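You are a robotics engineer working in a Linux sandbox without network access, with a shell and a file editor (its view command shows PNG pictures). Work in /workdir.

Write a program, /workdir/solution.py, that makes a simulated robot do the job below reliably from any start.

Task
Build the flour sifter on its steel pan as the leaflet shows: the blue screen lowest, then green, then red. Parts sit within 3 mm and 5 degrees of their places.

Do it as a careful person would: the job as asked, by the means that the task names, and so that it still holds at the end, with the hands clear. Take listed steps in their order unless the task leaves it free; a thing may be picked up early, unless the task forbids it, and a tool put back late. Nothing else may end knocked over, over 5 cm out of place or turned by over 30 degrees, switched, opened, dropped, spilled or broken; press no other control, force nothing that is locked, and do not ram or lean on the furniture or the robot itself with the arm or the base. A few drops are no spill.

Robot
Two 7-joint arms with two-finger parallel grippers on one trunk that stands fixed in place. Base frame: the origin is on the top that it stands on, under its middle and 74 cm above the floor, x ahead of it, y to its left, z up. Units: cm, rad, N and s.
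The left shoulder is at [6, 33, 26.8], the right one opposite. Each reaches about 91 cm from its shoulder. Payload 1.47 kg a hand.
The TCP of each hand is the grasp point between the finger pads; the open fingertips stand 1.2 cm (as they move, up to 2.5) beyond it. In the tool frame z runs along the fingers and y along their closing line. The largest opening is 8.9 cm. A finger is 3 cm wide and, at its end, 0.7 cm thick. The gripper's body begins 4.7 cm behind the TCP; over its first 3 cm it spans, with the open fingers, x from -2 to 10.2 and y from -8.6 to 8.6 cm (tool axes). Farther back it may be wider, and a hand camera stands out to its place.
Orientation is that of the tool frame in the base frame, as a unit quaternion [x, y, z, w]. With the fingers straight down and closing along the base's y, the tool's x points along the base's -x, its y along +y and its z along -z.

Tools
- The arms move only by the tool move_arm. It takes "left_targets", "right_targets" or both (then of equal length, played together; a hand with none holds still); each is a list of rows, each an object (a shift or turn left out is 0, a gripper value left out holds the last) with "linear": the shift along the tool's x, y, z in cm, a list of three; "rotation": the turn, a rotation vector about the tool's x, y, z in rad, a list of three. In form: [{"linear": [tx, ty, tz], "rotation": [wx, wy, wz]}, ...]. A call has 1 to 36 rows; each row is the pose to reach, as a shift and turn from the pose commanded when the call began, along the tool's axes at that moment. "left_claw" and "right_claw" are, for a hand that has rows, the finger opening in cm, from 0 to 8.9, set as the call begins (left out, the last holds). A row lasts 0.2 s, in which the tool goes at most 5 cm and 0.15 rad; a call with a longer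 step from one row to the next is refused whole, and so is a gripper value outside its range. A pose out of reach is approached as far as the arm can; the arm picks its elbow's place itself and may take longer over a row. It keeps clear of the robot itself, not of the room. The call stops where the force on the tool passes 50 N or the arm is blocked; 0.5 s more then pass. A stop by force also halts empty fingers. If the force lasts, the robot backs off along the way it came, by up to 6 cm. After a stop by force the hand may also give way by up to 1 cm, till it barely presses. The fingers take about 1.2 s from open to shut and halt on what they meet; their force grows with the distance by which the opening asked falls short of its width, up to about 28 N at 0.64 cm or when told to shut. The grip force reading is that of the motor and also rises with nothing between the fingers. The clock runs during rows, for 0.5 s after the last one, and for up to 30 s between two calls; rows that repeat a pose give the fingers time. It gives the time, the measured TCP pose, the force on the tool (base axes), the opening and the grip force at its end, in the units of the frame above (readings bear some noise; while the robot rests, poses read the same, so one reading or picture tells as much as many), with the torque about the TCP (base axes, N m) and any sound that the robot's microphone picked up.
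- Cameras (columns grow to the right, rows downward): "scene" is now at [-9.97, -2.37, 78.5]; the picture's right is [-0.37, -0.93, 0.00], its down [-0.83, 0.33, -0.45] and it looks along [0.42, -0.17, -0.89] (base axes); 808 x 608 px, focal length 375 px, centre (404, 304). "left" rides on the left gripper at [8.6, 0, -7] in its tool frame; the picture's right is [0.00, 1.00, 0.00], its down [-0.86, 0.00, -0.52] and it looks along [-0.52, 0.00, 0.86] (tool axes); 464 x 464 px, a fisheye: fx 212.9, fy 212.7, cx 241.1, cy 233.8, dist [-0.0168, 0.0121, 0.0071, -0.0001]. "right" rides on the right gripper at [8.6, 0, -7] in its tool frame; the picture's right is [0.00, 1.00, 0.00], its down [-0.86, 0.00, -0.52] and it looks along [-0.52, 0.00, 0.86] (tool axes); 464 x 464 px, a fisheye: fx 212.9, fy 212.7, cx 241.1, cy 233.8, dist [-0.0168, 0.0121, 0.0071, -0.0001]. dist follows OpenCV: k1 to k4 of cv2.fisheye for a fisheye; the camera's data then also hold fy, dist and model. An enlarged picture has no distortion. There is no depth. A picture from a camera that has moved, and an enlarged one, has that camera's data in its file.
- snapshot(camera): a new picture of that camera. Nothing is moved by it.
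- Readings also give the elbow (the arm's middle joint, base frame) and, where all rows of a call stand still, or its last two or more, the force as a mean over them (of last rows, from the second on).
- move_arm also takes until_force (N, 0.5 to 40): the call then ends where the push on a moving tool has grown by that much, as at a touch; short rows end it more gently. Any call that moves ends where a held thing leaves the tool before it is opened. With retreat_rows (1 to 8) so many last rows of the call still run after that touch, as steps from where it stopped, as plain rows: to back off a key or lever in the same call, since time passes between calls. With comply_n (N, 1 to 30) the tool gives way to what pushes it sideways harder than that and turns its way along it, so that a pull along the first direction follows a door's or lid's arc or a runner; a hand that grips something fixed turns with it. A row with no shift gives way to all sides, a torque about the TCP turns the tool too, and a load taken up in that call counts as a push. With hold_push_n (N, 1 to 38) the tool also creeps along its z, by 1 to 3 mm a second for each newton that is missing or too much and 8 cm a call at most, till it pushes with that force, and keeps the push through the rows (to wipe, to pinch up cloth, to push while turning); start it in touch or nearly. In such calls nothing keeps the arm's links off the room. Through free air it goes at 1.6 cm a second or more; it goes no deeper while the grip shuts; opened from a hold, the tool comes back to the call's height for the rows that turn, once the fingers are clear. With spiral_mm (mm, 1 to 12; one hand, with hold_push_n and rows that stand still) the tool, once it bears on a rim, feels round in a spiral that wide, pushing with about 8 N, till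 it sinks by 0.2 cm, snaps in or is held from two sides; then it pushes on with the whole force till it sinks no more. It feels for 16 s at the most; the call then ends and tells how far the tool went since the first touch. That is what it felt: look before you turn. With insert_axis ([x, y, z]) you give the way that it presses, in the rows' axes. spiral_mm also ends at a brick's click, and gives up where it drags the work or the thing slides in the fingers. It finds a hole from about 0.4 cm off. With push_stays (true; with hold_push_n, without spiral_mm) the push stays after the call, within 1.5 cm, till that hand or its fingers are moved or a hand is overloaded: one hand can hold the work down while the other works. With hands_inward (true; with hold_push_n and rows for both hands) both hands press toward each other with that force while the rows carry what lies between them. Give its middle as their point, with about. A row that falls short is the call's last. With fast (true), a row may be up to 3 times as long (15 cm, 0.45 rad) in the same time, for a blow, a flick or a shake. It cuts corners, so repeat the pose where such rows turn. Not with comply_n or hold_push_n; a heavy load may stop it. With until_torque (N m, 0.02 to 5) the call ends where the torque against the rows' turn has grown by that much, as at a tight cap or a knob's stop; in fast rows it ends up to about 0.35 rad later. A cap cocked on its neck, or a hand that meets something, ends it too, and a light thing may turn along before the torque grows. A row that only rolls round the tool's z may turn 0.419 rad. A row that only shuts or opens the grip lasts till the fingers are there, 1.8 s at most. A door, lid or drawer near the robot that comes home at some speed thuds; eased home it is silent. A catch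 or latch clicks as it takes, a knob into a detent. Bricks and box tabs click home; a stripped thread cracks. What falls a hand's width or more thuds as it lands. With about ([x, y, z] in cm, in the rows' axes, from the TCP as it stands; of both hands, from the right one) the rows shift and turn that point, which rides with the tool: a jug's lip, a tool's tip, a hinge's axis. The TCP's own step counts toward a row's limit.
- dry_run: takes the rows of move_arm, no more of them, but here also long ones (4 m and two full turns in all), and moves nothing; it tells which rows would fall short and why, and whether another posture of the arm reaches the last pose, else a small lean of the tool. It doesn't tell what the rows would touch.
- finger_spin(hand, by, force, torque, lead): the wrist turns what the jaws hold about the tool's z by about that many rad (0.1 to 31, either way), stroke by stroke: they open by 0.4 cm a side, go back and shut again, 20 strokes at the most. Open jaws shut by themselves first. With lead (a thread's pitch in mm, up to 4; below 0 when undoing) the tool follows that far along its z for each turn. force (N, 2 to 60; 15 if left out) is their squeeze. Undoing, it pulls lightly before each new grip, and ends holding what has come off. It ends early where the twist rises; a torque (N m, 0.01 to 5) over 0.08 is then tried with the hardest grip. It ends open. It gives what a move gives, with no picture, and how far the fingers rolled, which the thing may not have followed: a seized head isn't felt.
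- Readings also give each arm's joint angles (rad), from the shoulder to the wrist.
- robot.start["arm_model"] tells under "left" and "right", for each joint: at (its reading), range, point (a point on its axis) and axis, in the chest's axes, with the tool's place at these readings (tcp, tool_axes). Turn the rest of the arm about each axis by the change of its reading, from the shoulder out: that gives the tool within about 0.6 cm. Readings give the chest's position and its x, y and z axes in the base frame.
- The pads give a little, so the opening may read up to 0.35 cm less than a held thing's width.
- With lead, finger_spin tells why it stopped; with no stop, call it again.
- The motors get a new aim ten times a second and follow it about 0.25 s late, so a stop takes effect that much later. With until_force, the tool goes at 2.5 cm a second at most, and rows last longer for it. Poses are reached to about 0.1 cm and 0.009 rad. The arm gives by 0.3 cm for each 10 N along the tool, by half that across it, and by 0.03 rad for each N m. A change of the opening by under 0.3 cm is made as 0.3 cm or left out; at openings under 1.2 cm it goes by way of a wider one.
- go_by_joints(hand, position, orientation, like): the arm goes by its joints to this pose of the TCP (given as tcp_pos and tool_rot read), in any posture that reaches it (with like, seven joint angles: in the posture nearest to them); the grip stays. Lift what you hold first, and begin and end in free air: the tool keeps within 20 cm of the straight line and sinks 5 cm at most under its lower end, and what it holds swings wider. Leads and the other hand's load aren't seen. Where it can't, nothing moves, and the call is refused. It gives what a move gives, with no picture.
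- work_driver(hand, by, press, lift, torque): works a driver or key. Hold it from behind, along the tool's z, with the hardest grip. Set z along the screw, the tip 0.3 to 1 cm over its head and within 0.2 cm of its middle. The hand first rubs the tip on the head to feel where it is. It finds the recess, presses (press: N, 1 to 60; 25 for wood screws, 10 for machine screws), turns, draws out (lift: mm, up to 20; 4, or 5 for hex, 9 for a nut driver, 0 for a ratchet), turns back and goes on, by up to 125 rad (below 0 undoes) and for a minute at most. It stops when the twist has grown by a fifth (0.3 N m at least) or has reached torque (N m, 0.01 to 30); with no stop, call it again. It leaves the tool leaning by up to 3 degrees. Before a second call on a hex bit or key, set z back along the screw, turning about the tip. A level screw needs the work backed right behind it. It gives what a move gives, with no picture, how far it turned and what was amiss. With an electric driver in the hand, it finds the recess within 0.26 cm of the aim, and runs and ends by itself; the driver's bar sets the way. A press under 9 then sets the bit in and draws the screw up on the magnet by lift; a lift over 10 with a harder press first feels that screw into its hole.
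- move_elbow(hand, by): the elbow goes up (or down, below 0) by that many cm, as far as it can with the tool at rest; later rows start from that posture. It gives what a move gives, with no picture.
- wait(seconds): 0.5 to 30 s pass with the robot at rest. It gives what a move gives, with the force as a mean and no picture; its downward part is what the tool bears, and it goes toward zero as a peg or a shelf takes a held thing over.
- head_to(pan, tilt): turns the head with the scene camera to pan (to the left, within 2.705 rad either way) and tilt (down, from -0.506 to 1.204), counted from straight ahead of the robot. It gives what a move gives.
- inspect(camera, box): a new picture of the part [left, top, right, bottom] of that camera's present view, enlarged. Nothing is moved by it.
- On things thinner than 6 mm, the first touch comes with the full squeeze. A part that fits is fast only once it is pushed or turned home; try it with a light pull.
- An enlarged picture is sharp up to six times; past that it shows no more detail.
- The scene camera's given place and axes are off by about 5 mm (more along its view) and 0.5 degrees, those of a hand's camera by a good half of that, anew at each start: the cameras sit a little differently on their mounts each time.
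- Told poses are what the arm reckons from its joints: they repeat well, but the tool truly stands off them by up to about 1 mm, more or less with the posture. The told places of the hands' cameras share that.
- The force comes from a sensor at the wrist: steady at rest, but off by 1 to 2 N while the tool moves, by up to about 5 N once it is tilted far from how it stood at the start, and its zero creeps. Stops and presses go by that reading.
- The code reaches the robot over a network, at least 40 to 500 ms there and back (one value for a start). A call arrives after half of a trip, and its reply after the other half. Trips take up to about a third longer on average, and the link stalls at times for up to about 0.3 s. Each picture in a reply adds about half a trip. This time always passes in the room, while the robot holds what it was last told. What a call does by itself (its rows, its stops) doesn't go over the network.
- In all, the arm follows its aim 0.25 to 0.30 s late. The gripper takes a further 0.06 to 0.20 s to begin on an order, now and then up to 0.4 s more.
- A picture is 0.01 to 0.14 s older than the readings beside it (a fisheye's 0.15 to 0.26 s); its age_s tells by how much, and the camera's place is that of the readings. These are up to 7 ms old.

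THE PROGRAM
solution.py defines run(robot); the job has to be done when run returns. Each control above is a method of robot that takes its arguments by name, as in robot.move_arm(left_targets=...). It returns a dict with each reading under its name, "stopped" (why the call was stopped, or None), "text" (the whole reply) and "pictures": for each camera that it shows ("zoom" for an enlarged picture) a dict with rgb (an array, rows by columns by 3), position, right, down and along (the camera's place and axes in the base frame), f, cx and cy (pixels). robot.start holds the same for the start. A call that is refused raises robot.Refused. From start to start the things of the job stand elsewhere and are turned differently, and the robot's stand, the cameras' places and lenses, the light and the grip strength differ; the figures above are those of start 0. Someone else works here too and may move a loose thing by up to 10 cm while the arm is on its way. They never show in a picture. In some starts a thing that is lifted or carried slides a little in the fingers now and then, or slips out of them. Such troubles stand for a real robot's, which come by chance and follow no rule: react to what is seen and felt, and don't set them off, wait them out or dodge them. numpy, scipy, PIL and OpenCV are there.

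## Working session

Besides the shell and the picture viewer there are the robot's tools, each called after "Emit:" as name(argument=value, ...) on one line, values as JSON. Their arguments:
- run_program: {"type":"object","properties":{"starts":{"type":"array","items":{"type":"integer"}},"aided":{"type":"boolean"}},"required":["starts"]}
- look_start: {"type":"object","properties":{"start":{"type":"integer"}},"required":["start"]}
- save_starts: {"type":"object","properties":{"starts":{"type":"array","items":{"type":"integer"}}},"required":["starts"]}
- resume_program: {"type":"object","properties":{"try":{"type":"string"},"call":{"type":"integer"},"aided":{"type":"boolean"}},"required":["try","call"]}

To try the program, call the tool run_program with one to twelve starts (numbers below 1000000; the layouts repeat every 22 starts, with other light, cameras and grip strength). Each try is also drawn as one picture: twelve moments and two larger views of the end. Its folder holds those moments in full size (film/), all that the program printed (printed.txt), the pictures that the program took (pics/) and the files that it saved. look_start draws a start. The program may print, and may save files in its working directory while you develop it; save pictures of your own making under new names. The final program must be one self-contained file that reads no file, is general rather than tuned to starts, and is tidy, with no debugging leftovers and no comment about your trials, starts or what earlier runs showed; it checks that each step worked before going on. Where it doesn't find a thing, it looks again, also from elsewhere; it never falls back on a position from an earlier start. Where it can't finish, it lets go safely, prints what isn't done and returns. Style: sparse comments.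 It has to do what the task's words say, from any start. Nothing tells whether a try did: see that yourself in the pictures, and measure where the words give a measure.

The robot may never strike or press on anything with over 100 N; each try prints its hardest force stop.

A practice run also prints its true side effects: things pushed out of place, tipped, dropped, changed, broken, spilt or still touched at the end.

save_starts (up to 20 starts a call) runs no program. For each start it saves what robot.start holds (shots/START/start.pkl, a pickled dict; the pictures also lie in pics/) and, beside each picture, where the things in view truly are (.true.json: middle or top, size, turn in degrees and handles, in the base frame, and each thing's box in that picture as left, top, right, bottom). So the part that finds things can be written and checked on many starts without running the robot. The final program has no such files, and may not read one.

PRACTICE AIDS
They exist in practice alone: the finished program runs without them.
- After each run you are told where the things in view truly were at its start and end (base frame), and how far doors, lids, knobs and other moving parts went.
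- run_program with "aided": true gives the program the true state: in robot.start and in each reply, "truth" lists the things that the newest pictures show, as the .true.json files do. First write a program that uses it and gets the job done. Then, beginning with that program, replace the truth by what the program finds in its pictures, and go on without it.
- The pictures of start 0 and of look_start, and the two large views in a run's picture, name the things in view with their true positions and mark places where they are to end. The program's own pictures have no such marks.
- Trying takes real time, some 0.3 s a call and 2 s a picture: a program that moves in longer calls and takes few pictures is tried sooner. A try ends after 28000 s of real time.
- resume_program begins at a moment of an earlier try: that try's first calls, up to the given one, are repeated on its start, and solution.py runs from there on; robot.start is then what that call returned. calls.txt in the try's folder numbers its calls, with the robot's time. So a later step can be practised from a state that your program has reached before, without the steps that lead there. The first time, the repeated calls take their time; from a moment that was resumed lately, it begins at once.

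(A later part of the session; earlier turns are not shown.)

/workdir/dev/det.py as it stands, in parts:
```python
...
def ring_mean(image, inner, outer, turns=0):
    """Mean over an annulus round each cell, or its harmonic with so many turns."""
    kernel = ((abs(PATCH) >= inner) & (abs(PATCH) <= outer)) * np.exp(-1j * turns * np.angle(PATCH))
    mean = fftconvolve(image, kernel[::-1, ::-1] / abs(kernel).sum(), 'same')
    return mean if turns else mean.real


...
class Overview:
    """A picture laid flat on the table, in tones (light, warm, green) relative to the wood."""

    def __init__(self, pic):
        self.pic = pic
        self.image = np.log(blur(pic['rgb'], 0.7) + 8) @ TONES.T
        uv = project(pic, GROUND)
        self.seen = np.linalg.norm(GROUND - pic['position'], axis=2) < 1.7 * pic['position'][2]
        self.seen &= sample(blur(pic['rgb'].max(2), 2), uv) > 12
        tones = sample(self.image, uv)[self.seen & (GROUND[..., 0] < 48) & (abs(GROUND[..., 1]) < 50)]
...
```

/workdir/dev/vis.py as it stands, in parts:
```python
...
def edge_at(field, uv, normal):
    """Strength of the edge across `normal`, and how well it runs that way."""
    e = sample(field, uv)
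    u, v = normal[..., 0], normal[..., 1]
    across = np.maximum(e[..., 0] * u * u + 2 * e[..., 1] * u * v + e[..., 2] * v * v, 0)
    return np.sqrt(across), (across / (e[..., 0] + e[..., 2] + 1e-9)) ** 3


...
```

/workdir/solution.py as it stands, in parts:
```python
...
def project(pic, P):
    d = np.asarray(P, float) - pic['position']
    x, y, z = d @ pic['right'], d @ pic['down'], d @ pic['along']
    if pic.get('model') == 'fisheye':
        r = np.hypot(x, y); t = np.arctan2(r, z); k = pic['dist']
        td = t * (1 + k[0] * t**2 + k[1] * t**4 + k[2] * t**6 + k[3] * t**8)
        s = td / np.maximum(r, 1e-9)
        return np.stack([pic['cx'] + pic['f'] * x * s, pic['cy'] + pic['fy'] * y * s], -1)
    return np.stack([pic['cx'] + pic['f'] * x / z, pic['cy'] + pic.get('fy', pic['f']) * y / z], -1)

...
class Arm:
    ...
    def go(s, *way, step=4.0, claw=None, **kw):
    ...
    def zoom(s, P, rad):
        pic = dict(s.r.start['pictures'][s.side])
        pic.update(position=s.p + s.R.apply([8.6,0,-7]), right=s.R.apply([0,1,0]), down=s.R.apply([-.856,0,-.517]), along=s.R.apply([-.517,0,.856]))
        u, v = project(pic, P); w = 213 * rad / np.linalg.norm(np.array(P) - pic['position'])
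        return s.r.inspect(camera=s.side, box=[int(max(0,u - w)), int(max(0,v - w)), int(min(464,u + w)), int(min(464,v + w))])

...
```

```bash
mkdir -p /workdir/dev && cd /workdir/dev && cat > main.py <<'E'
"""Builds the flour sifter on its pan. Units are cm, rad and N; places are in the base frame."""
from dataclasses import dataclass
from itertools import product

import cv2
import numpy as np
from numpy.linalg import norm
from scipy.ndimage import maximum_filter
from scipy.signal import fftconvolve
from scipy.spatial.transform import Rotation


@dataclass(frozen=True)
class Shape:
    radius: float
    height: float
    edges: list         # circles that show in a picture: radius, height
    solids: list        # rings that block the view: inner and outer radius, foot, top
    tip: float = 0.0    # height of the fingertips over the foot in the grip
    offset: float = 0.0  # distance of the grip from the axis
    width: float = 0.0  # thickness at the grip
    entry: float = 0.0  # way from the first possible touch down to the seat


FRAME = Shape(4.4, 4.0, [(4.39, 3.99), (4.19, 4.01), (4.09, 3.9), (3.37, 1.0), (4.4, 0.74)],
              [(4.15, 4.35, 0.7, 3.9)], tip=2.0, offset=4.12, width=0.55, entry=0.7)
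SCREEN = Shape(4.0, 2.2, [(4.0, 0.9), (3.49, 0.91), (4.01, 0.18), (0.89, 0.35), (0.6, 2.05), (0.44, 2.21)],
               [(3.55, 3.93, 0, 0.87), (0, 0.52, 0, 2.05)], tip=0.7, width=1.18, entry=3.0)
SHAPES = dict(
    pan=Shape(4.4, 3.6, [(4.39, 3.59), (4.19, 3.6), (4.09, 3.51)], [(4.15, 4.35, 0, 3.5)]),
    frame=FRAME, blue=SCREEN, green=SCREEN, red=SCREEN,
    sweeper=Shape(3.3, 1.6, [(1.035, 1.6), (0.665, 1.6), (1.04, 0.03)], [(0.72, 1.0, 0, 1.56)],
                  tip=0.72, width=2.06, entry=1.8),
    lid=Shape(4.4, 3.0, [(4.39, 0.88), (4.29, 1.02), (1.09, 2.81), (0.9, 3.02)],
              [(0, 4.25, 0, 0.85), (0, 1.02, 0, 2.8)], tip=1.35, width=2.18, entry=0.7))

# The leaflet's order, with the height of each part's foot.
ORDER = [('pan', 0.0),
         ('frame', 2.9), ('blue', 3.9), ('sweeper', 4.3),
         ('frame', 6.2), ('green', 7.2), ('sweeper', 7.6),
         ('frame', 9.5), ('red', 10.5), ('sweeper', 10.9),
         ('lid', 12.8)]

UP = np.array([0.0, 0.0, 1.0])
OUTWARD = dict(left=1, right=-1)
SHOULDER = {side: np.array([6.0, 33.0 * sign]) for side, sign in OUTWARD.items()}
TRUNK = [(0.0, 0.0, 4.5, 60.0)] + [(*place, 6.5, 35.0) for place in SHOULDER.values()]
FINGERTIP = 2.5
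WRIST = 24.7
TONES = np.float32([[1 / 3, 1 / 3, 1 / 3], [1, 0, -1], [-0.5, 1, -0.5]])


class Trouble(Exception):
    """A step did not go as it should."""


@dataclass(eq=False)
class Part:
    name: str
    at: np.ndarray  # middle of its foot

    @property
    def shape(self):
        return SHAPES[self.name]


# Geometry

def wrap(angle):
    return (angle + np.pi) % (2 * np.pi) - np.pi


def ramp(value, low, high):
    return np.clip((value - low) / (high - low), 0, 1)


def steps(reach, step):
    n = int(np.ceil(reach / step - 1e-6))
    return np.arange(-n, n + 1) * step


def grid(*axes):
    return np.stack(np.meshgrid(*axes, indexing='ij'), -1).reshape(-1, len(axes))


def block(*spans):
    return grid(*[np.linspace(low, high, int(np.ceil((high - low) / 2)) + 1) for low, high in spans])


def circle(radius, height, n):
    angles = np.linspace(0, 2 * np.pi, n, endpoint=False)
    return np.c_[radius * np.cos(angles), radius * np.sin(angles), np.full(n, height)]


def in_solids(points, solids):
    r, z = np.hypot(points[..., 0], points[..., 1]), points[..., 2]
    return np.any([(r >= inner) & (r <= outer) & (z > foot) & (z < top) for inner, outer, foot, top in solids], 0)


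def attitude(pose):
    """A pose is x, y, z, the bearing of the hand's camera, and the fingers' lean toward it."""
    return Rotation.from_euler('ZY', [pose[3] + np.pi, pose[4] + np.pi])


def raised(pose, by):
    return pose + [0, 0, by, 0, 0]


def at_height(pose, height):
    return raised(pose, height - pose[2])


def trace(way, step, turn):
    poses = []
    for a, b in zip(way, way[1:]):
        n = int(max(norm(b[:3] - a[:3]) / step, norm(b[3:] - a[3:]) / turn)) + 1
        poses += list(np.linspace(a, b, n + 1)[1:])
    return np.array(poses)


def hand_points(opening):
    """Points on the hand's outside, in the tool frame."""
    gap = opening / 2
    finger = np.vstack([block((-1.6, 1.6), (gap, gap + 0.7), (1.6, FINGERTIP)),
                        block((-1.6, 1.6), (gap + 1.5, gap + 1.5), (-2, 1.6)),
                        block((-1.4, 1.4), (gap + 2, 5.4 + 0.4 * opening), (-6, -2.8))])
    return np.vstack([finger, finger * [1, -1, 1],
                      block((-2.6, 2.6), (-5.2, 5.2), (-4.6, -4.6)), block((-3.6, 7.5), (-1, 1), (-10, -10)),
                      block((-5.8, -5.8), (-1.8, 1.8), (-12, -8)), block((7.5, 11), (-1.6, 1.6), (-9.5, -6.6)),
                      circle(5.8, -11, 12), circle(5, -17, 12), circle(5, -23, 12)])


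def in_hand(points, opening):
    x, y, z = abs(points[..., 0]), abs(points[..., 1]) - opening / 2, points[..., 2]
    finger = (x < 2) & (y > -0.3) & (y < np.interp(z, [-6, -1, 1.8, 2], [13, 1.9, 1.9, 1.1])) & (z < 2.8)
    return finger | ((x < 3) & (y < 5) & (z < -4.2))


# Pictures

def project(pic, points):
    d = np.asarray(points, float) - pic['position']
    x, y, z = d @ pic['right'], d @ pic['down'], d @ pic['along']
    if pic.get('model') == 'fisheye':
        r = np.hypot(x, y)
        angle = np.arctan2(r, z)
        scale = angle * np.polyval([*pic['dist'][::-1], 1], angle ** 2) / np.maximum(r, 1e-9)
    else:
        scale = 1 / np.maximum(z, 1e-3)
    return np.stack([pic['cx'] + pic['f'] * x * scale, pic['cy'] + pic.get('fy', pic['f']) * y * scale], -1)


def sample(image, uv):
    uv = np.clip(uv, -1e4, 1e4).astype(np.float32)
    return cv2.remap(image, uv[..., 0], uv[..., 1], cv2.INTER_LINEAR)


def blur(image, sigma):
    return cv2.GaussianBlur(image.astype(np.float32), (0, 0), sigma)


def edge_field(rgb, sigma, weights):
    image = blur(rgb, sigma)
    level = (blur(image, 4 * sigma) + 8) * 8 / sigma
    gx, gy = (cv2.Sobel(image, -1, *order) / level @ (TONES.T * weights) for order in ((1, 0), (0, 1)))
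    return np.dstack([(gx * gx).sum(2), (gx * gy).sum(2), (gy * gy).sum(2)])


def edge_at(field, uv, normal):
    """Strength of the edge across `normal`, and how well it runs that way."""
    e = sample(field, uv)
    u, v = normal[..., 0], normal[..., 1]
    across = np.maximum(e[..., 0] * u * u + 2 * e[..., 1] * u * v + e[..., 2] * v * v, 0)
    return np.sqrt(across), (across / (e[..., 0] + e[..., 2] + 1e-9)) ** 3


def outline(pic, shape, at, hides):
    """The points of a part's edges that are in view, from its foot, and their normals in the picture."""
    points = np.vstack([circle(r, z, 96 if r > 2 or shape.radius < 4 else 32) for r, z in shape.edges])
    rays = points[:, None] + (pic['position'] - at - points)[:, None] * np.linspace(0.004, 0.85, 150)[:, None]
    uv = project(pic, at + points)
    seen = ~(in_solids(rays, shape.solids) | hides(at + rays, at)).any(1)
    seen &= (uv > 6).all(1) & (uv < np.array(pic['rgb'].shape[1::-1]) - 7).all(1)
    along = project(pic, at + points + 0.01 * np.cross(UP, points)) - uv
    normal = along[:, ::-1] * [1, -1] / norm(along, axis=1)[:, None]
    return points[seen], normal[seen]


def fit_edges(pic, shape, guess, span, hides):
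    """Fits an upright part near `guess`; gives the middle of its foot and the share of its edges found."""
    sight = guess - pic['position']
    scale = pic['f'] / norm(sight)
    basis = np.array([[1, 0, 0], [0, 1, 0], sight / sight[2]])
    weights = np.float32([0.35 if shape is SCREEN else 1, 1.3, 1.3])

    points, normal = outline(pic, shape, guess, hides)
    if len(points) < 40:
        return guess, 0.0
    field = edge_field(pic['rgb'], max(1.5, 0.05 * scale), weights)
    places = guess + grid(steps(span, 0.1), steps(span, 0.1), steps(0.9, 0.3)) @ basis
    votes = []
    for some in np.array_split(places, len(places) // 1000 + 1):
        strength, aligned = edge_at(field, project(pic, some[:, None] + points[::3]), normal[::3])
        votes.extend((strength / np.hypot(strength, 0.05) * aligned).mean(1))
    at = places[np.argmax(votes)]

    field = edge_field(pic['rgb'], max(0.8, 0.016 * scale), weights)
    line = steps(0.45, 0.01)
    for shifts in (grid(steps(0.21, 0.03), steps(0.21, 0.03), steps(0.48, 0.06)) @ basis, np.zeros((1, 3))):
        points, normal = outline(pic, shape, at, hides)
        if len(points) < 40:
            return at, 0.0
        uv = project(pic, at + points)
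        gain = np.stack([((project(pic, at + points + 0.01 * axis) - uv) * normal).sum(1) / (0.01 * scale)
                         for axis in np.eye(3)], 1)
        strength, aligned = edge_at(field, uv[:, None] + normal[:, None] * line[:, None] * scale, normal[:, None])
        strength = cv2.GaussianBlur(strength, (0, 1), 1.5)
        crests = (strength > np.roll(strength, 1, 1)) & (strength > np.roll(strength, -1, 1))
        crests = crests * aligned * strength ** 2 / (strength ** 2 + 0.015 ** 2)
        nearness = crests @ np.exp(-0.5 * ((line[:, None] - line) / 0.025) ** 2)
        index = np.clip(np.rint((shifts @ gain.T - line[0]) * 100).astype(int), 0, len(line) - 1)
        shift = shifts[nearness[np.arange(len(points)), index].sum(1).argmax()]
        for _ in range(8):
            weight = crests * np.exp(-0.5 * ((line - (gain @ shift)[:, None]) / 0.025) ** 2)
            shift = np.linalg.solve(gain.T @ (gain * weight.sum(1)[:, None]) + 0.01 * np.eye(3),
                                    gain.T @ (weight @ line))
        at = at + shift
    return at, weight.sum(1).mean()


CELL = 0.2
XS, YS = np.arange(-6, 76, CELL), np.arange(-70, 64, CELL)
GROUND = grid(XS, YS, [0]).reshape(len(XS), len(YS), 3)
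PATCH = steps(5.4, CELL)[:, None] + 1j * steps(5.4, CELL)


def ring_mean(image, inner, outer, turns=0):
    """Mean over an annulus round each cell, or its harmonic with so many turns."""
    kernel = ((abs(PATCH) >= inner) & (abs(PATCH) <= outer)) * np.exp(-1j * turns * np.angle(PATCH))
    mean = fftconvolve(image, kernel[::-1, ::-1] / abs(kernel).sum(), 'same')
    return mean if turns else mean.real


def peaks(score, least):
    cells = np.argwhere((score == maximum_filter(score, 21)) & (score > least))
    return [(score[i, j], GROUND[i, j].copy()) for i, j in cells]


def opened(mask, rows, columns):
    return cv2.morphologyEx(mask.astype(np.uint8), cv2.MORPH_OPEN, np.ones((rows, columns), np.uint8))


class Overview:
    """A picture laid flat on the table, in tones (light, warm, green) relative to the wood."""

    def __init__(self, pic):
        self.pic = pic
        self.image = np.log(blur(pic['rgb'], 0.7) + 8) @ TONES.T
        uv = project(pic, GROUND)
        self.seen = norm(GROUND - pic['position'], axis=2) < 1.7 * pic['position'][2]
        self.seen &= sample(blur(pic['rgb'].max(2), 2), uv) > 12
        tones = sample(self.image, uv)[self.seen]
        tones = tones[tones[:, 0] > np.percentile(tones[:, 0], 90) - 0.9]
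        self.image -= np.median(tones[tones[:, 1] > np.percentile(tones[:, 1], 85) - 0.15], axis=0)

    def tones(self, height):
        return sample(self.image, project(self.pic, GROUND + height * UP)).transpose(2, 0, 1)

    def grey(self, height):
        return ramp(self.tones(height)[1], -0.1, -0.25)

    def rims(self, height):
        gx, gy = np.gradient(self.tones(height) * np.float32([0.5, 1, 1])[:, None, None], axis=(1, 2))
        slope = gx + 1j * gy
        bearing = (slope * slope).sum(0) / ((abs(slope) ** 2).sum(0) + 0.02 ** 2)
        return ring_mean(bearing, 4.1, 4.55, 2).real

    def parts(self):
        """The parts that stand on the table, the surest first."""
        light, warm, green = self.tones(0.9)
        colours = dict(blue=ramp(warm, -0.6, -1.0), green=ramp(green, 0.1, 0.35),
                       red=ramp(green, -0.15, -0.4) * ramp(warm, -0.2, 0.1))
        scores = {name: 0.3 + ring_mean(colour, 3.5, 4.0) - ring_mean(colour, 2, 3) - ring_mean(colour, 4.6, 5.2)
                  for name, colour in colours.items()}
        plain = (ring_mean(sum(colours.values()), 0, 5) < 0.05) & (ring_mean(light, 2.4, 5.4) > -0.85)

        knob_light, knob_warm, _ = self.tones(2.5)
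        knob = ring_mean(knob_light, 0, 0.8) - ring_mean(light, 2.4, 4) < -0.3
        knob &= ring_mean(knob_warm, 0, 0.8) - ring_mean(warm, 2.4, 4) > 0.15
        grey = self.grey(0.9)
        disc = (ring_mean(grey, 2.4, 4) > 0.8) & (ring_mean(grey, 4.8, 5.4) < 0.6)
        scores['lid'] = 1.25 * self.rims(0.9) * (plain & knob & disc)

        grey = self.grey(3.8)
        inside = ring_mean(grey, 0, 3.8)
        wall = self.rims(3.8) * (plain & (ring_mean(grey, 3.8, 4.4) > 0.5) & (ring_mean(grey, 4.8, 5.4) < 0.65))
        scores['frame'] = wall * (inside < 0.78)
        scores['pan'] = wall * ((inside > 0.9) & ~knob)

        _, warm, green = self.tones(0.45)
        orange = ramp(warm, 0.1, 0.6) * ramp(green, -0.5, -0.3)
        hub = np.maximum(ring_mean(orange, 0, 1.2), 0) * (abs(ring_mean(green, 0, 1.2) + 0.04) < 0.13)
        arms = abs(ring_mean(orange, 1.7, 3.1, 3)) / (ring_mean(orange, 1.7, 3.1) + 0.015)
        scores['sweeper'] = 1.25 * np.sqrt(hub) * arms

        free = ring_mean(self.seen, 0, 4.5) > 0.97
        for x, y, radius, _ in TRUNK:
            free &= norm(GROUND - [x, y, 0], axis=2) > radius + 2
        found = [(value, Part(name, at)) for name, score in scores.items() for value, at in peaks(score * free, 0.62)]
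        found = [part for _, part in sorted(found, key=lambda entry: -entry[0])]
        return [part for i, part in enumerate(found) if all(norm(part.at - other.at) > 3.5 for other in found[:i])]

    def leaflets(self):
        """The x of the leaflets' common foot line, and each one's span in y."""
        grey = self.grey(0) > 0.5
        foot = np.roll(grey, -2, 0) & np.roll(grey, -40, 0) & ~np.roll(grey, 2, 0) & self.seen
        lengths = foot.sum(1) * CELL * (XS > 30) * (XS < 66)
        if lengths.max() < 15:
            return None
        row = int(np.argmax(lengths > 0.6 * lengths.max())) + 1
        count, runs = cv2.connectedComponents(opened((grey & self.seen)[None, row + 4], 1, 25))
        spans = [runs[0] == i for i in range(1, count)]
        return XS[row], [YS[span][[0, -1]] for span in spans if foot[row - 3:row + 4, span].any(0).mean() > 0.4]

    def clutter(self):
        """Small coloured or dark things on the table, as x, y and radius."""
        light, warm, green = self.tones(0)
        odd = (warm > 0.18) | (light < -0.8) | (abs(green) > 0.2)
        wood = ~odd & (warm > -0.15) & self.seen
        table = YS[wood.sum(0) * CELL > 12][0] + 1 < GROUND[..., 1]
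        contours, _ = cv2.findContours(opened(odd & table & self.seen & (GROUND[..., 0] > 12), 9, 9),
                                       cv2.RETR_EXTERNAL, cv2.CHAIN_APPROX_SIMPLE)
        circles = [cv2.minEnclosingCircle(contour) for contour in contours]
        return [(XS[0] + row * CELL, YS[0] + column * CELL, size * CELL)
                for (column, row), size in circles if size * CELL < 7]


class Calibration:
    """Kalman filter for the stack's axis and for how far each hand's camera sees things off (tool frame)."""

    COLUMNS = dict(stack=slice(0, 2), left=slice(2, 5), right=slice(5, 8))

    def __init__(self):
        self.state = np.zeros(8)
        self.cover = np.eye(8) * 0.25 ** 2

    def __getitem__(self, name):
        return self.state[self.COLUMNS[name]]

    def restart_stack(self, place):
        self.state[:2] = place[:2]
        self.cover[:2] = self.cover[:, :2] = 0
        self.cover[:2, :2] = np.eye(2) * 9

    def update(self, seen, **terms):
        rows = np.zeros((len(seen), 8))
        for name, matrix in terms.items():
            rows[:, self.COLUMNS[name]] = matrix
        self.cover[:2, :2] += np.eye(2) * 0.03 ** 2
        gain = self.cover @ rows.T @ np.linalg.inv(rows @ self.cover @ rows.T + np.eye(len(seen)) * 0.1 ** 2)
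        self.state += gain @ (seen - rows @ self.state)
        self.cover -= gain @ rows @ self.cover


class Arm:
    def __init__(self, robot, side):
        self.robot, self.side = robot, side
        self.read(robot.start)
        self.lens = robot.start['pictures'][side]
        self.mount = {key: self.rotation.inv().apply(self.lens[key]) for key in ('right', 'down', 'along')}
        self.eye = self.to_tool(self.lens['position'])

    def read(self, reply):
        self.position = np.array(reply[f'{self.side}_tcp_pos'], float)
        self.rotation = Rotation.from_quat(reply[f'{self.side}_tool_rot'])
        self.opening = reply[f'{self.side}_opening']
        return reply

    def to_tool(self, points):
        return (points - self.position) @ self.rotation.as_matrix()

    def to_base(self, point):
        return self.position + self.rotation.apply(point)

    def azimuth(self, position):
        x, y = position[:2] - SHOULDER[self.side]
        middle = 0.5 * OUTWARD[self.side]
        return middle + wrap(np.arctan2(y, x) - middle)

    def pose_at(self, position, yaw, lean):
        azimuth = self.azimuth(position)
        return np.r_[position, azimuth + wrap(yaw - azimuth), lean]

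    @property
    def pose(self):
        _, y, z = self.rotation.as_matrix().T
        yaw = np.arctan2(y[1], y[0]) - np.pi / 2
        return self.pose_at(self.position, yaw, np.arcsin(z[:2] @ [np.cos(yaw), np.sin(yaw)]))

    def bringing(self, hold, place, yaw, lean):
        """The pose that has the tool-frame point `hold` at `place`."""
        return self.pose_at(place - attitude([0, 0, 0, yaw, lean]).apply(hold), yaw, lean)

    def strain(self, pose):
        """How awkward a pose is for this arm; infinite where it is surely out of reach."""
        wrist = (pose[:3] - attitude(pose).apply(WRIST * UP))[:2]
        reach, roll = norm(wrist - SHOULDER[self.side]), abs(pose[3] - self.azimuth(pose))
        if roll > 2.4 or not 18.5 < reach < 68 or min(norm(wrist - place) for place in SHOULDER.values()) < 17:
            return np.inf
        return 0.5 * roll + 0.03 * abs(reach - 38) + 0.2 * max(0, reach - 58) + 4 * abs(pose[4])

    def rows(self, poses):
        inverse, rows, last = self.rotation.inv(), [], np.zeros(3)
        for pose in poses:
            turn = (inverse * attitude(pose)).as_rotvec()
            last = turn * (1 - 2 * np.pi / norm(turn)) if norm(turn - last) > np.pi else turn
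            rows.append(dict(linear=self.to_tool(pose[:3]).tolist(), rotation=last.tolist()))
        return {f'{self.side}_targets': rows}

    def reaches(self, *way):
        try:
            return self.robot.dry_run(**self.rows(trace([self.pose, *way], 10, 0.6)))['text'].startswith('every')
        except self.robot.Refused:
            return False

    def move(self, *way, step=4.0):
        poses = trace([self.pose, *way, way[-1], way[-1]], step, 0.13)
        while len(poses):
            count = min(36, int(np.sum(np.cumsum(abs(poses[:, 3] - self.pose[3]) > 2.8) == 0)))
            reply = self.read(self.robot.move_arm(**self.rows(poses[:count])))
            if reply['stopped'] or norm(self.position - poses[count - 1, :3]) > 1.0:
                raise Trouble(f"{self.side} arm: {reply['stopped'] or 'fell short'}")
            poses = poses[count:]

    def lower(self, pose):
        """Goes gently to `pose`; tells whether a touch ended the move."""
        poses = trace([self.pose, pose], max(0.35, norm(pose[:3] - self.position) / 30), 0.13)
        return bool(self.read(self.robot.move_arm(**self.rows(poses), until_force=4))['stopped'])

    def grip(self, opening):
        self.read(self.robot.move_arm(**{f'{self.side}_targets': [dict(linear=[0, 0, 0])],
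                                         f'{self.side}_claw': opening}))

    def swing(self, degrees, reach):
        """Goes high over the table, so many degrees outward from straight ahead, with the elbow up."""
        yaw = OUTWARD[self.side] * np.radians(degrees)
        pose = np.r_[SHOULDER[self.side] + reach * np.array([np.cos(yaw), np.sin(yaw)]), 31, yaw, 0]
        self.read(self.robot.go_by_joints(hand=self.side, position=pose[:3].tolist(),
                                          orientation=attitude(pose).as_quat().tolist(),
                                          like=[-float(np.radians(degrees)), -0.3, 0, 2.1, 0, 1.3, 0]))

    @property
    def outward(self):
        return np.degrees(OUTWARD[self.side] * self.azimuth(self.position))

    def rise(self):
        """Up, and in toward the shoulder as far as that height needs."""
        pose = self.pose
        if pose[2] < 29:
            high = at_height(pose, 31)
            spoke = pose[:2] - SHOULDER[self.side]
            high[:2] += spoke * (np.clip(norm(spoke), 28, 52) / norm(spoke) - 1)
            self.move(at_height(pose, max(pose[2], 21)), high)

    def ready(self):
        self.rise()
        if self.outward > 75:
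            self.swing(60, 42)
        self.swing(-10, 34)

    def park(self):
        self.rise()
        if self.outward < -25:
            self.swing(-10, 34)
        if self.outward < 55:
            self.swing(60, 42)
        if self.outward < 135:
            self.swing(140, 48)

    def overview(self):
        return Overview(self.robot.snapshot(camera=self.side)['pictures'][self.side])

    def zoom(self, point, radius):
        lens = dict(self.lens, position=self.to_base(self.eye),
                    **{key: self.rotation.apply(axis) for key, axis in self.mount.items()})
        middle, half = project(lens, point), lens['f'] * radius / norm(point - lens['position'])
        box = np.clip(np.r_[middle - half, middle + half], 0, len(lens['rgb']))
        return self.robot.inspect(camera=self.side, box=[int(edge) for edge in box])['pictures']['zoom']


@dataclass
class Plan:
    arm: Arm
    part: Part
    hold: np.ndarray   # the part's foot in the tool frame
    grasp: np.ndarray  # pose at the part
    put: np.ndarray    # pose at the stack


class Job:
    def __init__(self, robot):
        self.robot = robot
        self.arms = [Arm(robot, side) for side in OUTWARD]
        self.calibration = Calibration()
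        self.built = 1
        self.loose = []
        self.clutter = []
        self.leaflets = None
        self.stack_known = False
        self.failed = []
        self.carried = None

    # What is known of the table

    @property
    def stack(self):
        return self.calibration['stack']

    def level(self, index):
        name, foot = ORDER[index]
        return Part(name, np.r_[self.stack, foot])

    @property
    def top(self):
        return max(foot + SHAPES[name].height for name, foot in ORDER[:self.built])

    @property
    def support(self):
        """The part that takes the next one."""
        index = self.built - 1
        return self.level(index - 2 if ORDER[index][0] == 'sweeper' else index)

    def wanted(self, name):
        return sum(name == other for other, _ in ORDER[self.built:]) - sum(name == part.name for part in self.loose)

    def complete(self):
        return self.stack_known and all(self.wanted(name) <= 0 for name in SHAPES)

    def clearance(self, poses, points, but=None, stack=True):
        """How far tool-frame points stay off everything on the table, at the worst of these poses."""
        points = np.vstack([pose[:3] + attitude(pose).apply(points) for pose in poses])
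        posts = [(*part.at[:2], part.shape.radius, part.at[2] + part.shape.height)
                 for part in self.loose if part is not but]
        posts += [(*thing, 17.0) for thing in self.clutter
                  if all(norm(part.at[:2] - thing[:2]) > 5 for part in self.loose)]
        posts = np.array(posts + TRUNK + [(*self.stack, 4.4, self.top)] * stack)
        x, y, z = points.T[..., None]
        gaps = [np.maximum(np.hypot(x - posts[:, 0], y - posts[:, 1]) - posts[:, 2], z - posts[:, 3])]
        if self.leaflets:
            foot, spans = self.leaflets
            gaps.append(foot + 18.5 - x)
            gaps += [np.max([(foot - x) * 0.85 + z * 0.52, low - y, y - high], 0) for low, high in spans]
        return min(gap.min() for gap in gaps)

    def take_in(self, view):
        """Adds the missing parts that a picture shows."""
        eye = view.pic['position']
        for part in view.parts():
            if self.leaflets:
                foot, spans = self.leaflets
                if part.at[0] > foot and any(low - 3 < part.at[1] < high + 3 for low, high in spans):
                    continue
            if self.stack_known:
                sight = np.linspace(part.at, part.at + (eye - part.at) * self.top / eye[2], 20)
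                if norm(sight[:, :2] - self.stack, axis=1).min() < 4.5:
                    continue
            if any(norm(part.at - other.at) < 4 for other in self.loose):
                continue
            if part.name == 'pan' and not self.stack_known:
                self.calibration.restart_stack(part.at)
                self.stack_known = True
            elif self.wanted(part.name) > 0:
                self.loose.append(part)

    def find_stack(self, view):
        """Finds the stack's rim again, where it was or near by."""
        eye = view.pic['position']
        filled = ring_mean(view.grey(self.top), 0, 3.8) > 0.6
        rims = [at + self.top * UP for _, at in peaks(view.rims(self.top) * filled * view.seen, 0.55)]
        rims = [at for at in rims if all(norm(np.cross(part.at + 2 * UP - eye, at - eye)) > 3 * norm(at - eye)
                                         for part in self.loose)]
        nearest = min(rims, key=lambda at: norm(at[:2] - self.stack), default=None)
        if nearest is not None and 2.2 < norm(nearest[:2] - self.stack) < 14:
            self.calibration.restart_stack(nearest)

    def survey(self):
        """Looks over the table with the head, then with the hands for what is still missing."""
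        for arm in self.arms:
            arm.park()
        self.robot.head_to(pan=-0.05, tilt=1.05)
        view = Overview(self.robot.inspect(camera='scene', box=[170, 135, 670, 490])['pictures']['zoom'])
        if self.stack_known:
            self.find_stack(view)
        self.loose = []
        self.leaflets = self.leaflets or view.leaflets()
        self.take_in(view)
        if self.built == 1:
            self.clutter = [thing for thing in view.clutter()
                            if all(norm(part.at[:2] - thing[:2]) > 5.5 for part in self.loose + [self.level(0)])]
        for arm in self.arms[::-1]:
            for degrees, reach in ((60, 34), (20, 34), (-25, 44), (-65, 32)):
                if self.complete():
                    return
                arm.swing(degrees, reach)
                self.take_in(arm.overview())
            arm.park()

    # Measuring with a hand's camera; places are as that camera sees them

    def offset(self, arm):
        return arm.rotation.apply(self.calibration[arm.side])

    def locate(self, arm, name, guess, span, walled=False):
        shape = SHAPES[name]

        def hides(points, at):
            local = arm.to_tool(points - self.offset(arm))
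            hidden = in_hand(local, arm.opening)
            if shape.radius < 4 and arm.opening < shape.width + 0.2:
                hidden[:] = False
            if walled:
                hidden |= in_solids(points - at * [1, 1, 0], [(4.05, 4.5, 0, self.top + self.offset(arm)[2] + 0.1)])
            if self.carried and self.carried.part.name != name:
                load = self.carried.part.shape
                hidden |= in_solids(points - arm.to_base(self.carried.hold),
                                    [(0, load.radius + 0.4, -0.3, load.height)])
            return hidden

        size = max(radius for radius, _ in shape.edges) + span + 0.7
        at, score = fit_edges(arm.zoom(guess + shape.height / 2 * UP, size), shape, guess, span, hides)
        return at if score > (0.45 if name == 'sweeper' else 0.33) else None

    def locate_load(self, plan, walled=False):
        """Where the carried part is seen, in the tool frame."""
        arm, part = plan.arm, plan.part
        if abs(arm.opening - part.shape.width) > 0.25:
            raise Trouble(f'the {part.name} left the fingers')
        at = self.locate(arm, part.name, arm.to_base(plan.hold) + self.offset(arm), 1.0, walled)
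        if at is None:
            raise Trouble(f'the {part.name} is not seen upright in the fingers')
        return arm.to_tool(at)

    def locate_seat(self, arm):
        """Where the next part's foot is to go."""
        support = self.support
        at = self.locate(arm, support.name, support.at + self.offset(arm), 1.8, walled=support.shape is SCREEN)
        if at is None:
            raise Trouble('the stack is not seen where it was')
        if norm((at - self.offset(arm) - support.at)[:2]) > 1:
            self.calibration.restart_stack(at)
        self.calibration.update(at - support.at[2] * UP, stack=np.eye(3, 2), **{arm.side: arm.rotation.as_matrix()})
        return at + (ORDER[self.built][1] - support.at[2]) * UP

    # Planning

    def route(self, start, end, points, but=None):
        """A way between two poses, as low as the things between them allow."""
        ways = [[at_height(start, z), at_height(end, z), end] for z in np.arange(min(start[2], end[2]), 32, 2.0)]
        return max(ways, key=lambda way: min(2.0, self.clearance(trace(way[:2], 3, 0.3), points, but))
                   + min(2.0, self.clearance(trace([start, way[0]], 3, 0.3), points, but)) - 0.02 * way[0][2])

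    def viewpoint(self, put):
        """The pose from which the camera looks down into the stack, past the part in the fingers."""
        view = raised(put, self.top + 2 - ORDER[self.built][1])
        view[:2] -= 5.5 * np.array([np.cos(put[3]), np.sin(put[3])])
        return view

    def plans(self, name):
        """Ways to take a part of this name and put it on the stack, the best first."""
        shape, seat = SHAPES[name], self.level(self.built).at
        hand, yaws, rated = hand_points(shape.width + 2.2), np.radians(np.arange(0, 360, 15)), []
        for arm, offset, lean in product(self.arms, {shape.offset, -shape.offset}, (0, -0.35)):
            hold = [0, offset, FINGERTIP] - attitude([0, 0, 0, 0, lean]).inv().apply((shape.tip - 0.8 * lean) * UP)
            puts = [arm.bringing(hold, seat, yaw, lean) for yaw in yaws]
            costs = np.array([max(arm.strain(put), arm.strain(self.viewpoint(put)))
                              - 2 * min(3, self.clearance([put, self.viewpoint(put)], hand, stack=False))
                              for put in puts])
            for part, yaw in product([part for part in self.loose if part.name == name], yaws):
                grasp = arm.bringing(hold, part.at, yaw, lean)
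                totals = costs + [0.3 * abs(put[3] - grasp[3]) for put in puts] + arm.strain(grasp)
                if np.isfinite(totals.min()):
                    cost = totals.min() - 2 * min(3, self.clearance([grasp], hand, part)) - 0.5 * (arm.outward < 100)
                    cost += sum(2 * np.exp(-(old.grasp[3] - grasp[3]) ** 2) + 1 for old in self.failed
                                if old.arm is arm and norm(old.part.at - part.at) < 3)
                    rated.append((cost, Plan(arm, part, hold, grasp, puts[totals.argmin()])))
        return [plan for _, plan in sorted(rated, key=lambda entry: entry[0])]

    def lookout(self, plan):
        return raised(plan.grasp, plan.part.shape.height - plan.part.shape.tip + 4.5)

    def approach(self, plan):
        return self.route(plan.arm.pose, self.lookout(plan), hand_points(plan.part.shape.width + 2.2))

    def carry(self, plan):
        shape = plan.part.shape
        load = plan.hold + attitude(plan.grasp).inv().apply(circle(shape.radius, -0.5, 12))
        start = raised(plan.grasp, 3)
        way = self.route(start, self.viewpoint(plan.put), np.vstack([hand_points(shape.width), load]), plan.part)
        return [start, *way]

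    def choose(self, name):
        plans = self.plans(name)
        for arm in dict.fromkeys(plan.arm for plan in plans):
            for other in self.arms:
                if other is not arm:
                    other.park()
            arm.ready()
            for plan in [plan for plan in plans if plan.arm is arm][:12]:
                if arm.reaches(*self.approach(plan), plan.grasp, *self.carry(plan), raised(plan.put, 5), plan.put):
                    return plan
        raise Trouble(f'no {name} within reach')

    # The steps

    def pick(self, plan):
        arm, part, shape = plan.arm, plan.part, plan.part.shape
        arm.grip(shape.width + 2.2)
        arm.move(*self.approach(plan))
        at = self.locate(arm, part.name, part.at + self.offset(arm), 2.0)
        if at is None:
            raise Trouble(f'the {part.name} is not where it was')
        self.calibration.update(at[2:] - part.at[2], **{arm.side: arm.rotation.as_matrix()[2:]})
        part.at[:2] = (at - self.offset(arm))[:2]
        plan.grasp = arm.bringing(plan.hold, part.at, *plan.grasp[3:])
        arm.move(raised(plan.grasp, shape.height - shape.tip + 1.5))
        if arm.lower(plan.grasp):
            raise Trouble(f'the fingers met something on the way down to the {part.name}')
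        arm.grip(0)
        if abs(arm.opening - shape.width) > 0.25:
            raise Trouble(f'the fingers missed the {part.name}')
        self.carried = plan

    def seat(self, plan, seat, held):
        """Lowers the part till it bears; tells whether it went home."""
        arm, shape = plan.arm, plan.part.shape
        put = arm.bringing(held, seat, *plan.put[3:])
        hover = raised(put, shape.entry + 0.9)
        arm.move(at_height(put, max(arm.position[2], hover[2])), hover)
        for _ in range(3):
            if norm((arm.to_base(held) - seat)[:2]) < 0.04:
                break
            arm.move(hover)
        arm.lower(raised(put, -0.6))
        if abs(arm.opening - shape.width) > 0.25:
            raise Trouble(f'the {plan.part.name} left the fingers')
        if (arm.to_base(held) - seat)[2] < 0.33 * shape.entry:
            return True
        held = self.locate_load(plan, walled=shape.entry > 1)
        return (arm.to_base(held) - seat)[2] < 0.4 * shape.entry

    def place(self, plan):
        arm, part = plan.arm, plan.part
        arm.move(*self.carry(plan))
        for attempt in range(4):
            seat = self.locate_seat(arm)
            held = self.locate_load(plan)
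            if attempt == 0:
                self.calibration.update(held[1:2] - plan.hold[1], **{arm.side: [[0, 1, 0]]})
            if self.seat(plan, seat + circle(0.1 * bool(attempt), 0, 3)[attempt % 3], held):
                break
            view = self.viewpoint(plan.put)
            arm.move(at_height(arm.pose, view[2]), view)
        else:
            raise Trouble(f'the {part.name} does not go home')
        arm.grip(part.shape.width + 1.0)
        self.carried = None
        self.loose.remove(part)
        arm.move(at_height(arm.pose, max(self.top, seat[2] + part.shape.height) + FINGERTIP + 5))
        at = self.locate(arm, part.name, seat, 1.0, walled=part.shape.entry > 1)
        if at is None or norm(at - seat) > (0.9 if part.name == 'sweeper' else 0.3):
            raise Trouble(f'the {part.name} does not sit in its place')

    def let_go(self):
        """Sets down what a hand holds, and takes the hands up."""
        plan, self.carried = self.carried, None
        if plan and plan.arm.opening > 0.25:
            arm = plan.arm
            arm.move(at_height(arm.pose, max(arm.position[2], self.viewpoint(plan.put)[2])), *self.carry(plan)[-2::-1])
            arm.lower(raised(plan.grasp, -0.4))
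        for arm in self.arms:
            if arm.position[2] < 29:
                arm.grip(min(arm.opening + 1.2, 4.4) if arm.opening < 2.4 else arm.opening)
                arm.rise()

    def add_part(self):
        name = ORDER[self.built][0]
        for _ in range(8):
            plan = None
            try:
                if not self.stack_known or not any(part.name == name for part in self.loose):
                    self.survey()
                if not self.stack_known:
                    raise Trouble('the pan is not found')
                plan = self.choose(name)
                self.pick(plan)
                self.place(plan)
                self.built += 1
                return True
            except (Trouble, self.robot.Refused) as trouble:
                print(f'{name}: {trouble}')
                self.failed += [plan] * bool(plan)
                self.let_go()
                self.survey()
        return False

    def build(self):
        while self.built < len(ORDER) and self.add_part():
            pass
        for arm in self.arms:
            arm.park()


def run(robot):
    job = Job(robot)
    job.build()
    left = [name for name, _ in ORDER[job.built:]]
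    print('Not done: ' + ', '.join(left) if left else 'The sifter is built.')
E
cat > hook.py <<'E'


# ---------------- development logging ----------------
import builtins, pickle, time, traceback
np.set_printoptions(precision=2, suppress=True, linewidth=200)
_S = dict(n=0, t=0, truth=None, robot=None)
def print(*a):
    with open('log.txt', 'a') as f: builtins.print('%6.1f' % _S['t'], *a, file=f)
def _keep(tag, pic, **kw):
    _S['n'] += 1; d = dict(pic, truth=_S['truth'], **kw); d['rgb'] = cv2.imencode('.png', pic['rgb'])[1]
    pickle.dump(d, open('d%03d_%s.pkl' % (_S['n'], tag), 'wb'))
class _Robot:
    def __init__(s, r): s.r = r; s.start = r.start; s.Refused = r.Refused
    def __getattr__(s, k):
        f = getattr(s.r, k)
        def g(**a):
            try: o = f(**a)
            except s.Refused as e: print('   REFUSED', k, str(e)[:200]); raise
            _S['t'] = o.get('time_s', _S['t']); _S['truth'] = o.get('truth')
            if k == 'dry_run':
                if not o['text'].startswith('every'): print('   dry:', o['text'][:160])
            else:
                ex = [l for l in o['text'].split('\n') if 'heard' in l or 'as far as' in l]
                if ex or (o.get('stopped') and 'until_force' not in a): print('   NOTE', k, o.get('stopped'), [e[:200] for e in ex])
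            return o
        return g
_fit = fit_edges
def fit_edges(pic, shape, guess, span, hides):
    at, sc = _fit(pic, shape, guess, span, hides); name = [k for k in SHAPES if SHAPES[k] is shape][0]
    _keep('fit_' + name, pic, guess=guess, at=at, score=sc, span=span)
    print('   fit', _S['n'], name, at, 'd', at - guess, 'score %.2f' % sc); return at, sc
_ov = Overview.__init__
def _init(s, pic): _keep('view', pic); _ov(s, pic)
Overview.__init__ = _init
def _wrap(cls, name, after):
    f = getattr(cls, name)
    def g(s, *a, **k):
        r = f(s, *a, **k); after(s, r, *a); return r
    setattr(cls, name, g)
_wrap(Job, 'take_in', lambda s, r, v: print('  view', _S['n'], 'stack', s.stack, ' '.join(f'{p.name}{p.at[:2].round()}' for p in s.loose), 'missing', [n for n in SHAPES if s.wanted(n) > 0]))
_wrap(Job, 'survey', lambda s, r: print('  leaflets', s.leaflets, 'clutter', np.round(s.clutter).tolist()))
_wrap(Job, 'choose', lambda s, p, n: print('==', s.built, n, p.arm.side, 'grasp', p.grasp, 'put', p.put, 'clear %.1f' % s.clearance([p.grasp], hand_points(p.part.shape.width + 2.2), p.part), 'cal', s.calibration.state))
_wrap(Job, 'locate_load', lambda s, r, p: print('   held', r - p.hold - s.calibration[p.arm.side], 'o', p.arm.opening))
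_wrap(Job, 'seat', lambda s, r, p, seat, held: print('   seat', r, p.arm.to_base(held) - seat, '' if r else 'HIGH'))
_run = run
def run(robot):
    t = time.process_time()
    try: _run(_Robot(robot))
    except Exception: print('CRASH', traceback.format_exc()); builtins.print('CRASH')
    print('cpu %.1f' % (time.process_time() - t))
E
cat main.py hook.py > ../solution.py; python -c "import main; print(main.attitude([0,0,0,.3,-.2]).as_quat()); import aided; print(aided.attitude(.3,-.2).as_quat()); R=main.attitude([0,0,0,.3,-.2]); print(R.as_matrix().T, len(main.hand_points(3)))"
```

```text
[-0.98383134 -0.14869156  0.09871239 -0.01491892]
[-0.98 -0.15  0.1  -0.01]
[[ 0.94  0.29 -0.2 ]
 [ 0.3  -0.96  0.  ]
 [-0.19 -0.06 -0.98]] 210
```

```bash
cd /workdir/dev; sed -i 's|np.arctan2(y\[1\], y\[0\]) - np.pi / 2|np.arctan2(y[1], y[0]) + np.pi / 2|' main.py; cat main.py hook.py > ../solution.py
```

```text
(no output)
```

Emit:
run_program(starts=[0])

```text
start 0: the program ran to its end; ended at 329 s after 193 calls; force stops 0; side effects: none; picture: runs/010_start0/film.png
truly, at the start (base frame, cm): sifter pan middle [36.4, -22.3, 1.8], turned -92.0 degrees; sieve frame middle [11.9, -6.0, 2.0], turned -95.0 degrees; fine screen middle [34.2, -33.4, 1.1], turned -4.0 degrees; sweeper middle [43.8, 2.6, 0.8], turned 51.0 degrees; sieve frame middle [19.4, -48.2, 2.0], turned 2.0 degrees; medium screen middle [46.1, -11.7, 1.1], turned -91.0 degrees; sweeper middle [38.8, -55.5, 0.8], turned 158.0 degrees; sieve frame middle [24.8, 1.8, 2.0], turned 161.0 degrees; coarse screen middle [31.4, -45.6, 1.1], turned -91.0 degrees; sweeper middle [22.2, -23.4, 0.8], turned 32.0 degrees; sifter lid middle [46.0, -34.3, 1.5], turned -66.0 degrees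; spindle middle [41.5, 17.8, 8.1], turned -90.0 degrees; flour sifter leaflet middle [63.4, -23.0, 13.3], turned -90.0 degrees; spindle holder middle [41.5, 17.8, 1.5], turned -90.0 degrees; ring burr middle [31.8, 24.0, 1.2], turned -90.0 degrees; setting ring middle [39.5, 26.5, 0.5], turned -90.0 degrees
truly, at the end (base frame, cm): sifter pan middle [36.4, -22.2, 1.8], turned -92.0 degrees; sieve frame middle [36.4, -22.1, 8.2], turned -146.0 degrees; fine screen middle [36.4, -22.2, 5.0], turned -35.0 degrees; sweeper middle [37.0, -21.7, 8.4], turned 34.0 degrees; sieve frame middle [36.5, -22.0, 11.5], turned 52.0 degrees; medium screen middle [36.4, -22.1, 8.3], turned -92.0 degrees; sweeper middle [35.7, -22.5, 5.1], turned -158.0 degrees; sieve frame middle [36.4, -22.2, 4.9], turned 134.0 degrees; coarse screen middle [36.5, -22.0, 11.6], turned -61.0 degrees; sweeper middle [37.3, -21.8, 11.7], turned 17.0 degrees; sifter lid middle [36.4, -22.0, 14.3], turned -50.0 degrees
```

```bash
cd /workdir; cut -c1-210 runs/010_start0/log.txt
```

```text
  16.1   view 1 stack [ 36.8 -21.8] green[ 46. -11.] red[ 32. -45.] blue[ 35. -33.] lid[ 46. -34.] sweeper[ 22. -23.] frame[26.  2.] sweeper[44.  2.] frame[13. -6.] sweeper[ 40. -55.] missing ['frame']
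  19.4   view 2 stack [ 36.8 -21.8] green[ 46. -11.] red[ 32. -45.] blue[ 35. -33.] lid[ 46. -34.] sweeper[ 22. -23.] frame[26.  2.] sweeper[44.  2.] frame[13. -6.] sweeper[ 40. -55.] frame[ 20. -48.] missing [
  19.4   leaflets (np.float64(54.400000000000055), [array([-44. ,  -1.6]), array([24.8, 58.2])]) clutter [[58.0, 34.0, 3.0], [49.0, 28.0, 2.0], [42.0, 18.0, 4.0], [39.0, 34.0, 2.0]]
  23.2 == 1 frame right grasp [22.03  4.26  4.5   1.05  0.  ] put [ 34.74 -18.23   7.4    0.52   0.  ] clear 6.3 cal [ 36.8 -21.8   0.    0.    0.    0.    0.    0. ]
  29.8    fit 3 frame [24.92  2.11 -0.03] d [-0.68 -0.09 -0.03] score 0.61
  40.1    fit 4 pan [ 36.72 -22.03  -0.05] d [-0.08 -0.23 -0.03] score 0.70
  40.1    fit 5 frame [ 32.44 -24.4    5.66] d [0.33 0.14 0.05] score 0.50
  40.1    held [ 0.36  0.04 -0.05] o 0.56
  45.1    seat True [ 0.06  0.05 -0.02] 
  48.2    fit 6 frame [ 36.75 -21.93   2.9 ] d [0.03 0.1  0.05] score 0.61
  53.1 == 2 blue right grasp [ 34.6  -32.8    3.2    1.05   0.  ] put [ 36.71 -22.     7.1    0.52   0.  ] clear 2.9 cal [ 36.71 -22.     0.     0.     0.    -0.     0.04   0.04]
  59.6    fit 7 blue [ 34.34 -32.97   0.01] d [-0.29 -0.15  0.05] score 0.65
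  69.3    fit 8 frame [ 36.76 -21.94   2.93] d [0.03 0.09 0.06] score 0.65
  69.3    fit 9 blue [ 31.89 -24.76   8.93] d [-0.05  0.02  0.05] score 0.70
  69.3    held [-0.04 -0.04 -0.05] o 1.2
  80.2    seat True [-0.01  0.01 -0.06] 
  83.3    fit 10 blue [ 36.76 -21.9    3.87] d [-0.    0.04 -0.06] score 0.70
  87.3 == 3 sweeper right grasp [ 40.4  -55.4    3.22  -0.52   0.  ] put [ 36.73 -21.96   7.52   0.26   0.  ] clear 6.1 cal [ 36.73 -21.96   0.     0.     0.    -0.     0.02   0.01]
  93.3    fit 11 sweeper [ 39.93 -55.89   0.08] d [-0.46 -0.47  0.09] score 0.82
 102.9    fit 12 blue [ 36.81 -22.03   3.92] d [ 0.08 -0.05  0.01] score 0.48
 102.9    fit 13 sweeper [ 31.31 -23.35   8.82] d [-0.17 -0.05  0.03] score 0.71
 102.9    held [-0.18  0.   -0.03] o 2.09
 113.0    seat True [-0.06 -0.06 -0.05] 
 116.0    fit 14 sweeper [ 36.87 -22.03   4.38] d [ 0.06 -0.    0.06] score 0.65
 119.9 == 4 frame right grasp [16.17 -7.66  4.5   1.05  0.  ] put [ 37.79 -25.98  10.7    0.26   0.  ] clear 6.8 cal [ 36.72 -22.     0.     0.     0.     0.05   0.02  -0.01]
 125.2    fit 15 frame [12.01 -5.63  0.05] d [-0.63 -0.06  0.04] score 0.71
 135.7    fit 16 frame [ 36.83 -22.02   2.97] d [ 0.06 -0.01  0.05] score 0.42
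 135.7    fit 17 frame [ 31.82 -23.3    9.22] d [0.34 0.11 0.13] score 0.62
 135.7    held [ 0.36 -0.01 -0.13] o 0.56
 140.7    seat True [0.06 0.04 0.02] 
 143.6    fit 18 frame [ 36.86 -22.     6.26] d [ 0.02  0.02 -0.01] score 0.61
 147.2 == 5 green right grasp [ 46.4  -11.2    3.2    0.52   0.  ] put [ 36.74 -22.02  10.4    0.52   0.  ] clear 3.1 cal [ 36.74 -22.02   0.     0.     0.     0.06   0.01  -0.02]
 152.4    fit 19 blue [ 46.32 -11.44   0.  ] d [-0.14 -0.27 -0.02] score 0.69
 161.8    fit 20 frame [ 36.8  -21.9    6.23] d [0.   0.1  0.01] score 0.64
 161.8    fit 21 blue [ 31.96 -24.76  12.04] d [-0.09 -0.01 -0.06] score 0.68
 161.8    held [-0.08 -0.03  0.06] o 1.2
 168.3    seat True [-0.01  0.01 -0.09] 
 171.3    fit 22 blue [ 36.84 -21.84   7.24] d [0.04 0.06 0.01] score 0.62
 175.2 == 6 sweeper right grasp [44.    2.4   3.22  0.79  0.  ] put [ 36.7  -22.    10.82   0.52   0.  ] clear 6.1 cal [ 36.7  -22.     0.     0.     0.     0.1    0.01  -0.02]
 181.3    fit 23 sweeper [43.5   2.38  0.06] d [-0.57 -0.09  0.04] score 0.84
 191.0    fit 24 blue [ 36.86 -21.88   7.23] d [0.07 0.07 0.  ] score 0.51
 191.0    fit 25 sweeper [ 32.03 -24.65  12.26] d [-0.02 -0.    0.  ] score 0.73
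 191.0    held [-0.02 -0.01  0.  ] o 2.04
 196.7    seat True [-0.06 -0.06 -0.06] 
 199.8    fit 26 sweeper [ 36.89 -21.85   7.7 ] d [0.02 0.03 0.08] score 0.73
 203.8 == 7 frame right grasp [ 21.86 -44.43   4.5   -0.52   0.  ] put [ 35.65 -17.99  14.     0.26   0.  ] clear 3.5 cal [ 36.72 -21.97   0.     0.     0.     0.11   0.01  -0.03]
 209.5    fit 27 frame [ 19.7  -48.37  -0.01] d [-0.19 -0.31 -0.04] score 0.63
 219.8    fit 28 frame [ 36.87 -22.02   6.15] d [ 0.04 -0.07 -0.07] score 0.37
 219.8    fit 29 frame [ 31.75 -23.46  12.18] d [ 0.24 -0.11 -0.12] score 0.47
 219.8    held [0.2  0.17 0.12] o 0.56
 229.1    seat True [-0.06 -0.04  0.1 ] 
 232.1    fit 30 frame [ 36.82 -21.88   9.47] d [-0.05  0.13  0.03] score 0.58
 236.2 == 8 red right grasp [ 31.8  -45.     3.2   -0.26   0.  ] put [ 36.7  -21.99  13.7    0.26   0.  ] clear 8.2 cal [ 36.7  -21.99   0.     0.     0.     0.15   0.03  -0.02]
 241.3    fit 31 blue [ 31.79 -45.62   0.06] d [-0.14 -0.55  0.04] score 0.66
 251.2    fit 32 frame [ 36.84 -21.91   9.53] d [-0.    0.08  0.01] score 0.66
 251.2    fit 33 blue [ 31.46 -23.42  15.59] d [-0.05 -0.    0.02] score 0.59
 251.2    held [-0.05 -0.01 -0.02] o 1.2
 257.5    seat True [ 0.1  -0.03 -0.05] 
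 260.6    fit 34 blue [ 36.84 -21.9   10.55] d [-0.    0.01  0.02] score 0.68
 264.3 == 9 sweeper right grasp [ 22.2  -23.4    3.22   0.79   0.  ] put [ 36.71 -21.96  14.12   0.52   0.  ] clear 3.2 cal [ 36.71 -21.96   0.     0.     0.     0.13   0.03  -0.02]
 270.2    fit 35 sweeper [ 21.82 -23.52   0.05] d [-0.49 -0.19  0.03] score 0.82
 279.5    fit 36 blue [ 36.84 -21.92  10.56] d [ 0.   -0.    0.04] score 0.50
 279.5    fit 37 sweeper [ 32.05 -24.63  15.61] d [-0.03  0.01  0.04] score 0.79
 279.5    held [-0.03 -0.02 -0.04] o 2.09
 289.6    seat True [ 0.01  0.07 -0.06] 
 292.6    fit 38 sweeper [ 37.01 -21.78  11.16] d [0.17 0.14 0.2 ] score 0.78
 297.8 == 10 lid right grasp [ 46.4  -33.8    3.85   0.     0.  ] put [ 36.72 -21.96  16.65   0.26   0.  ] clear 2.9 cal [ 36.72 -21.96   0.     0.     0.     0.13   0.03  -0.02]
 302.8    fit 39 lid [ 46.38 -34.17   0.05] d [-0.14 -0.34  0.02] score 0.73
 312.4    fit 40 frame [ 36.75 -21.89   9.52] d [-0.09  0.06 -0.01] score 0.59
 312.4    fit 41 lid [ 31.58 -23.31  15.54] d [ 0.08  0.03 -0.02] score 0.66
 312.4    held [ 0.08 -0.01  0.02] o 2.2
 317.5    seat True [ 0.07 -0.01  0.  ] 
 320.5    fit 42 lid [ 36.8  -21.83  12.82] d [0.05 0.06 0.01] score 0.70
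 329.1 The sifter is built.
 329.1 cpu 7.0
```

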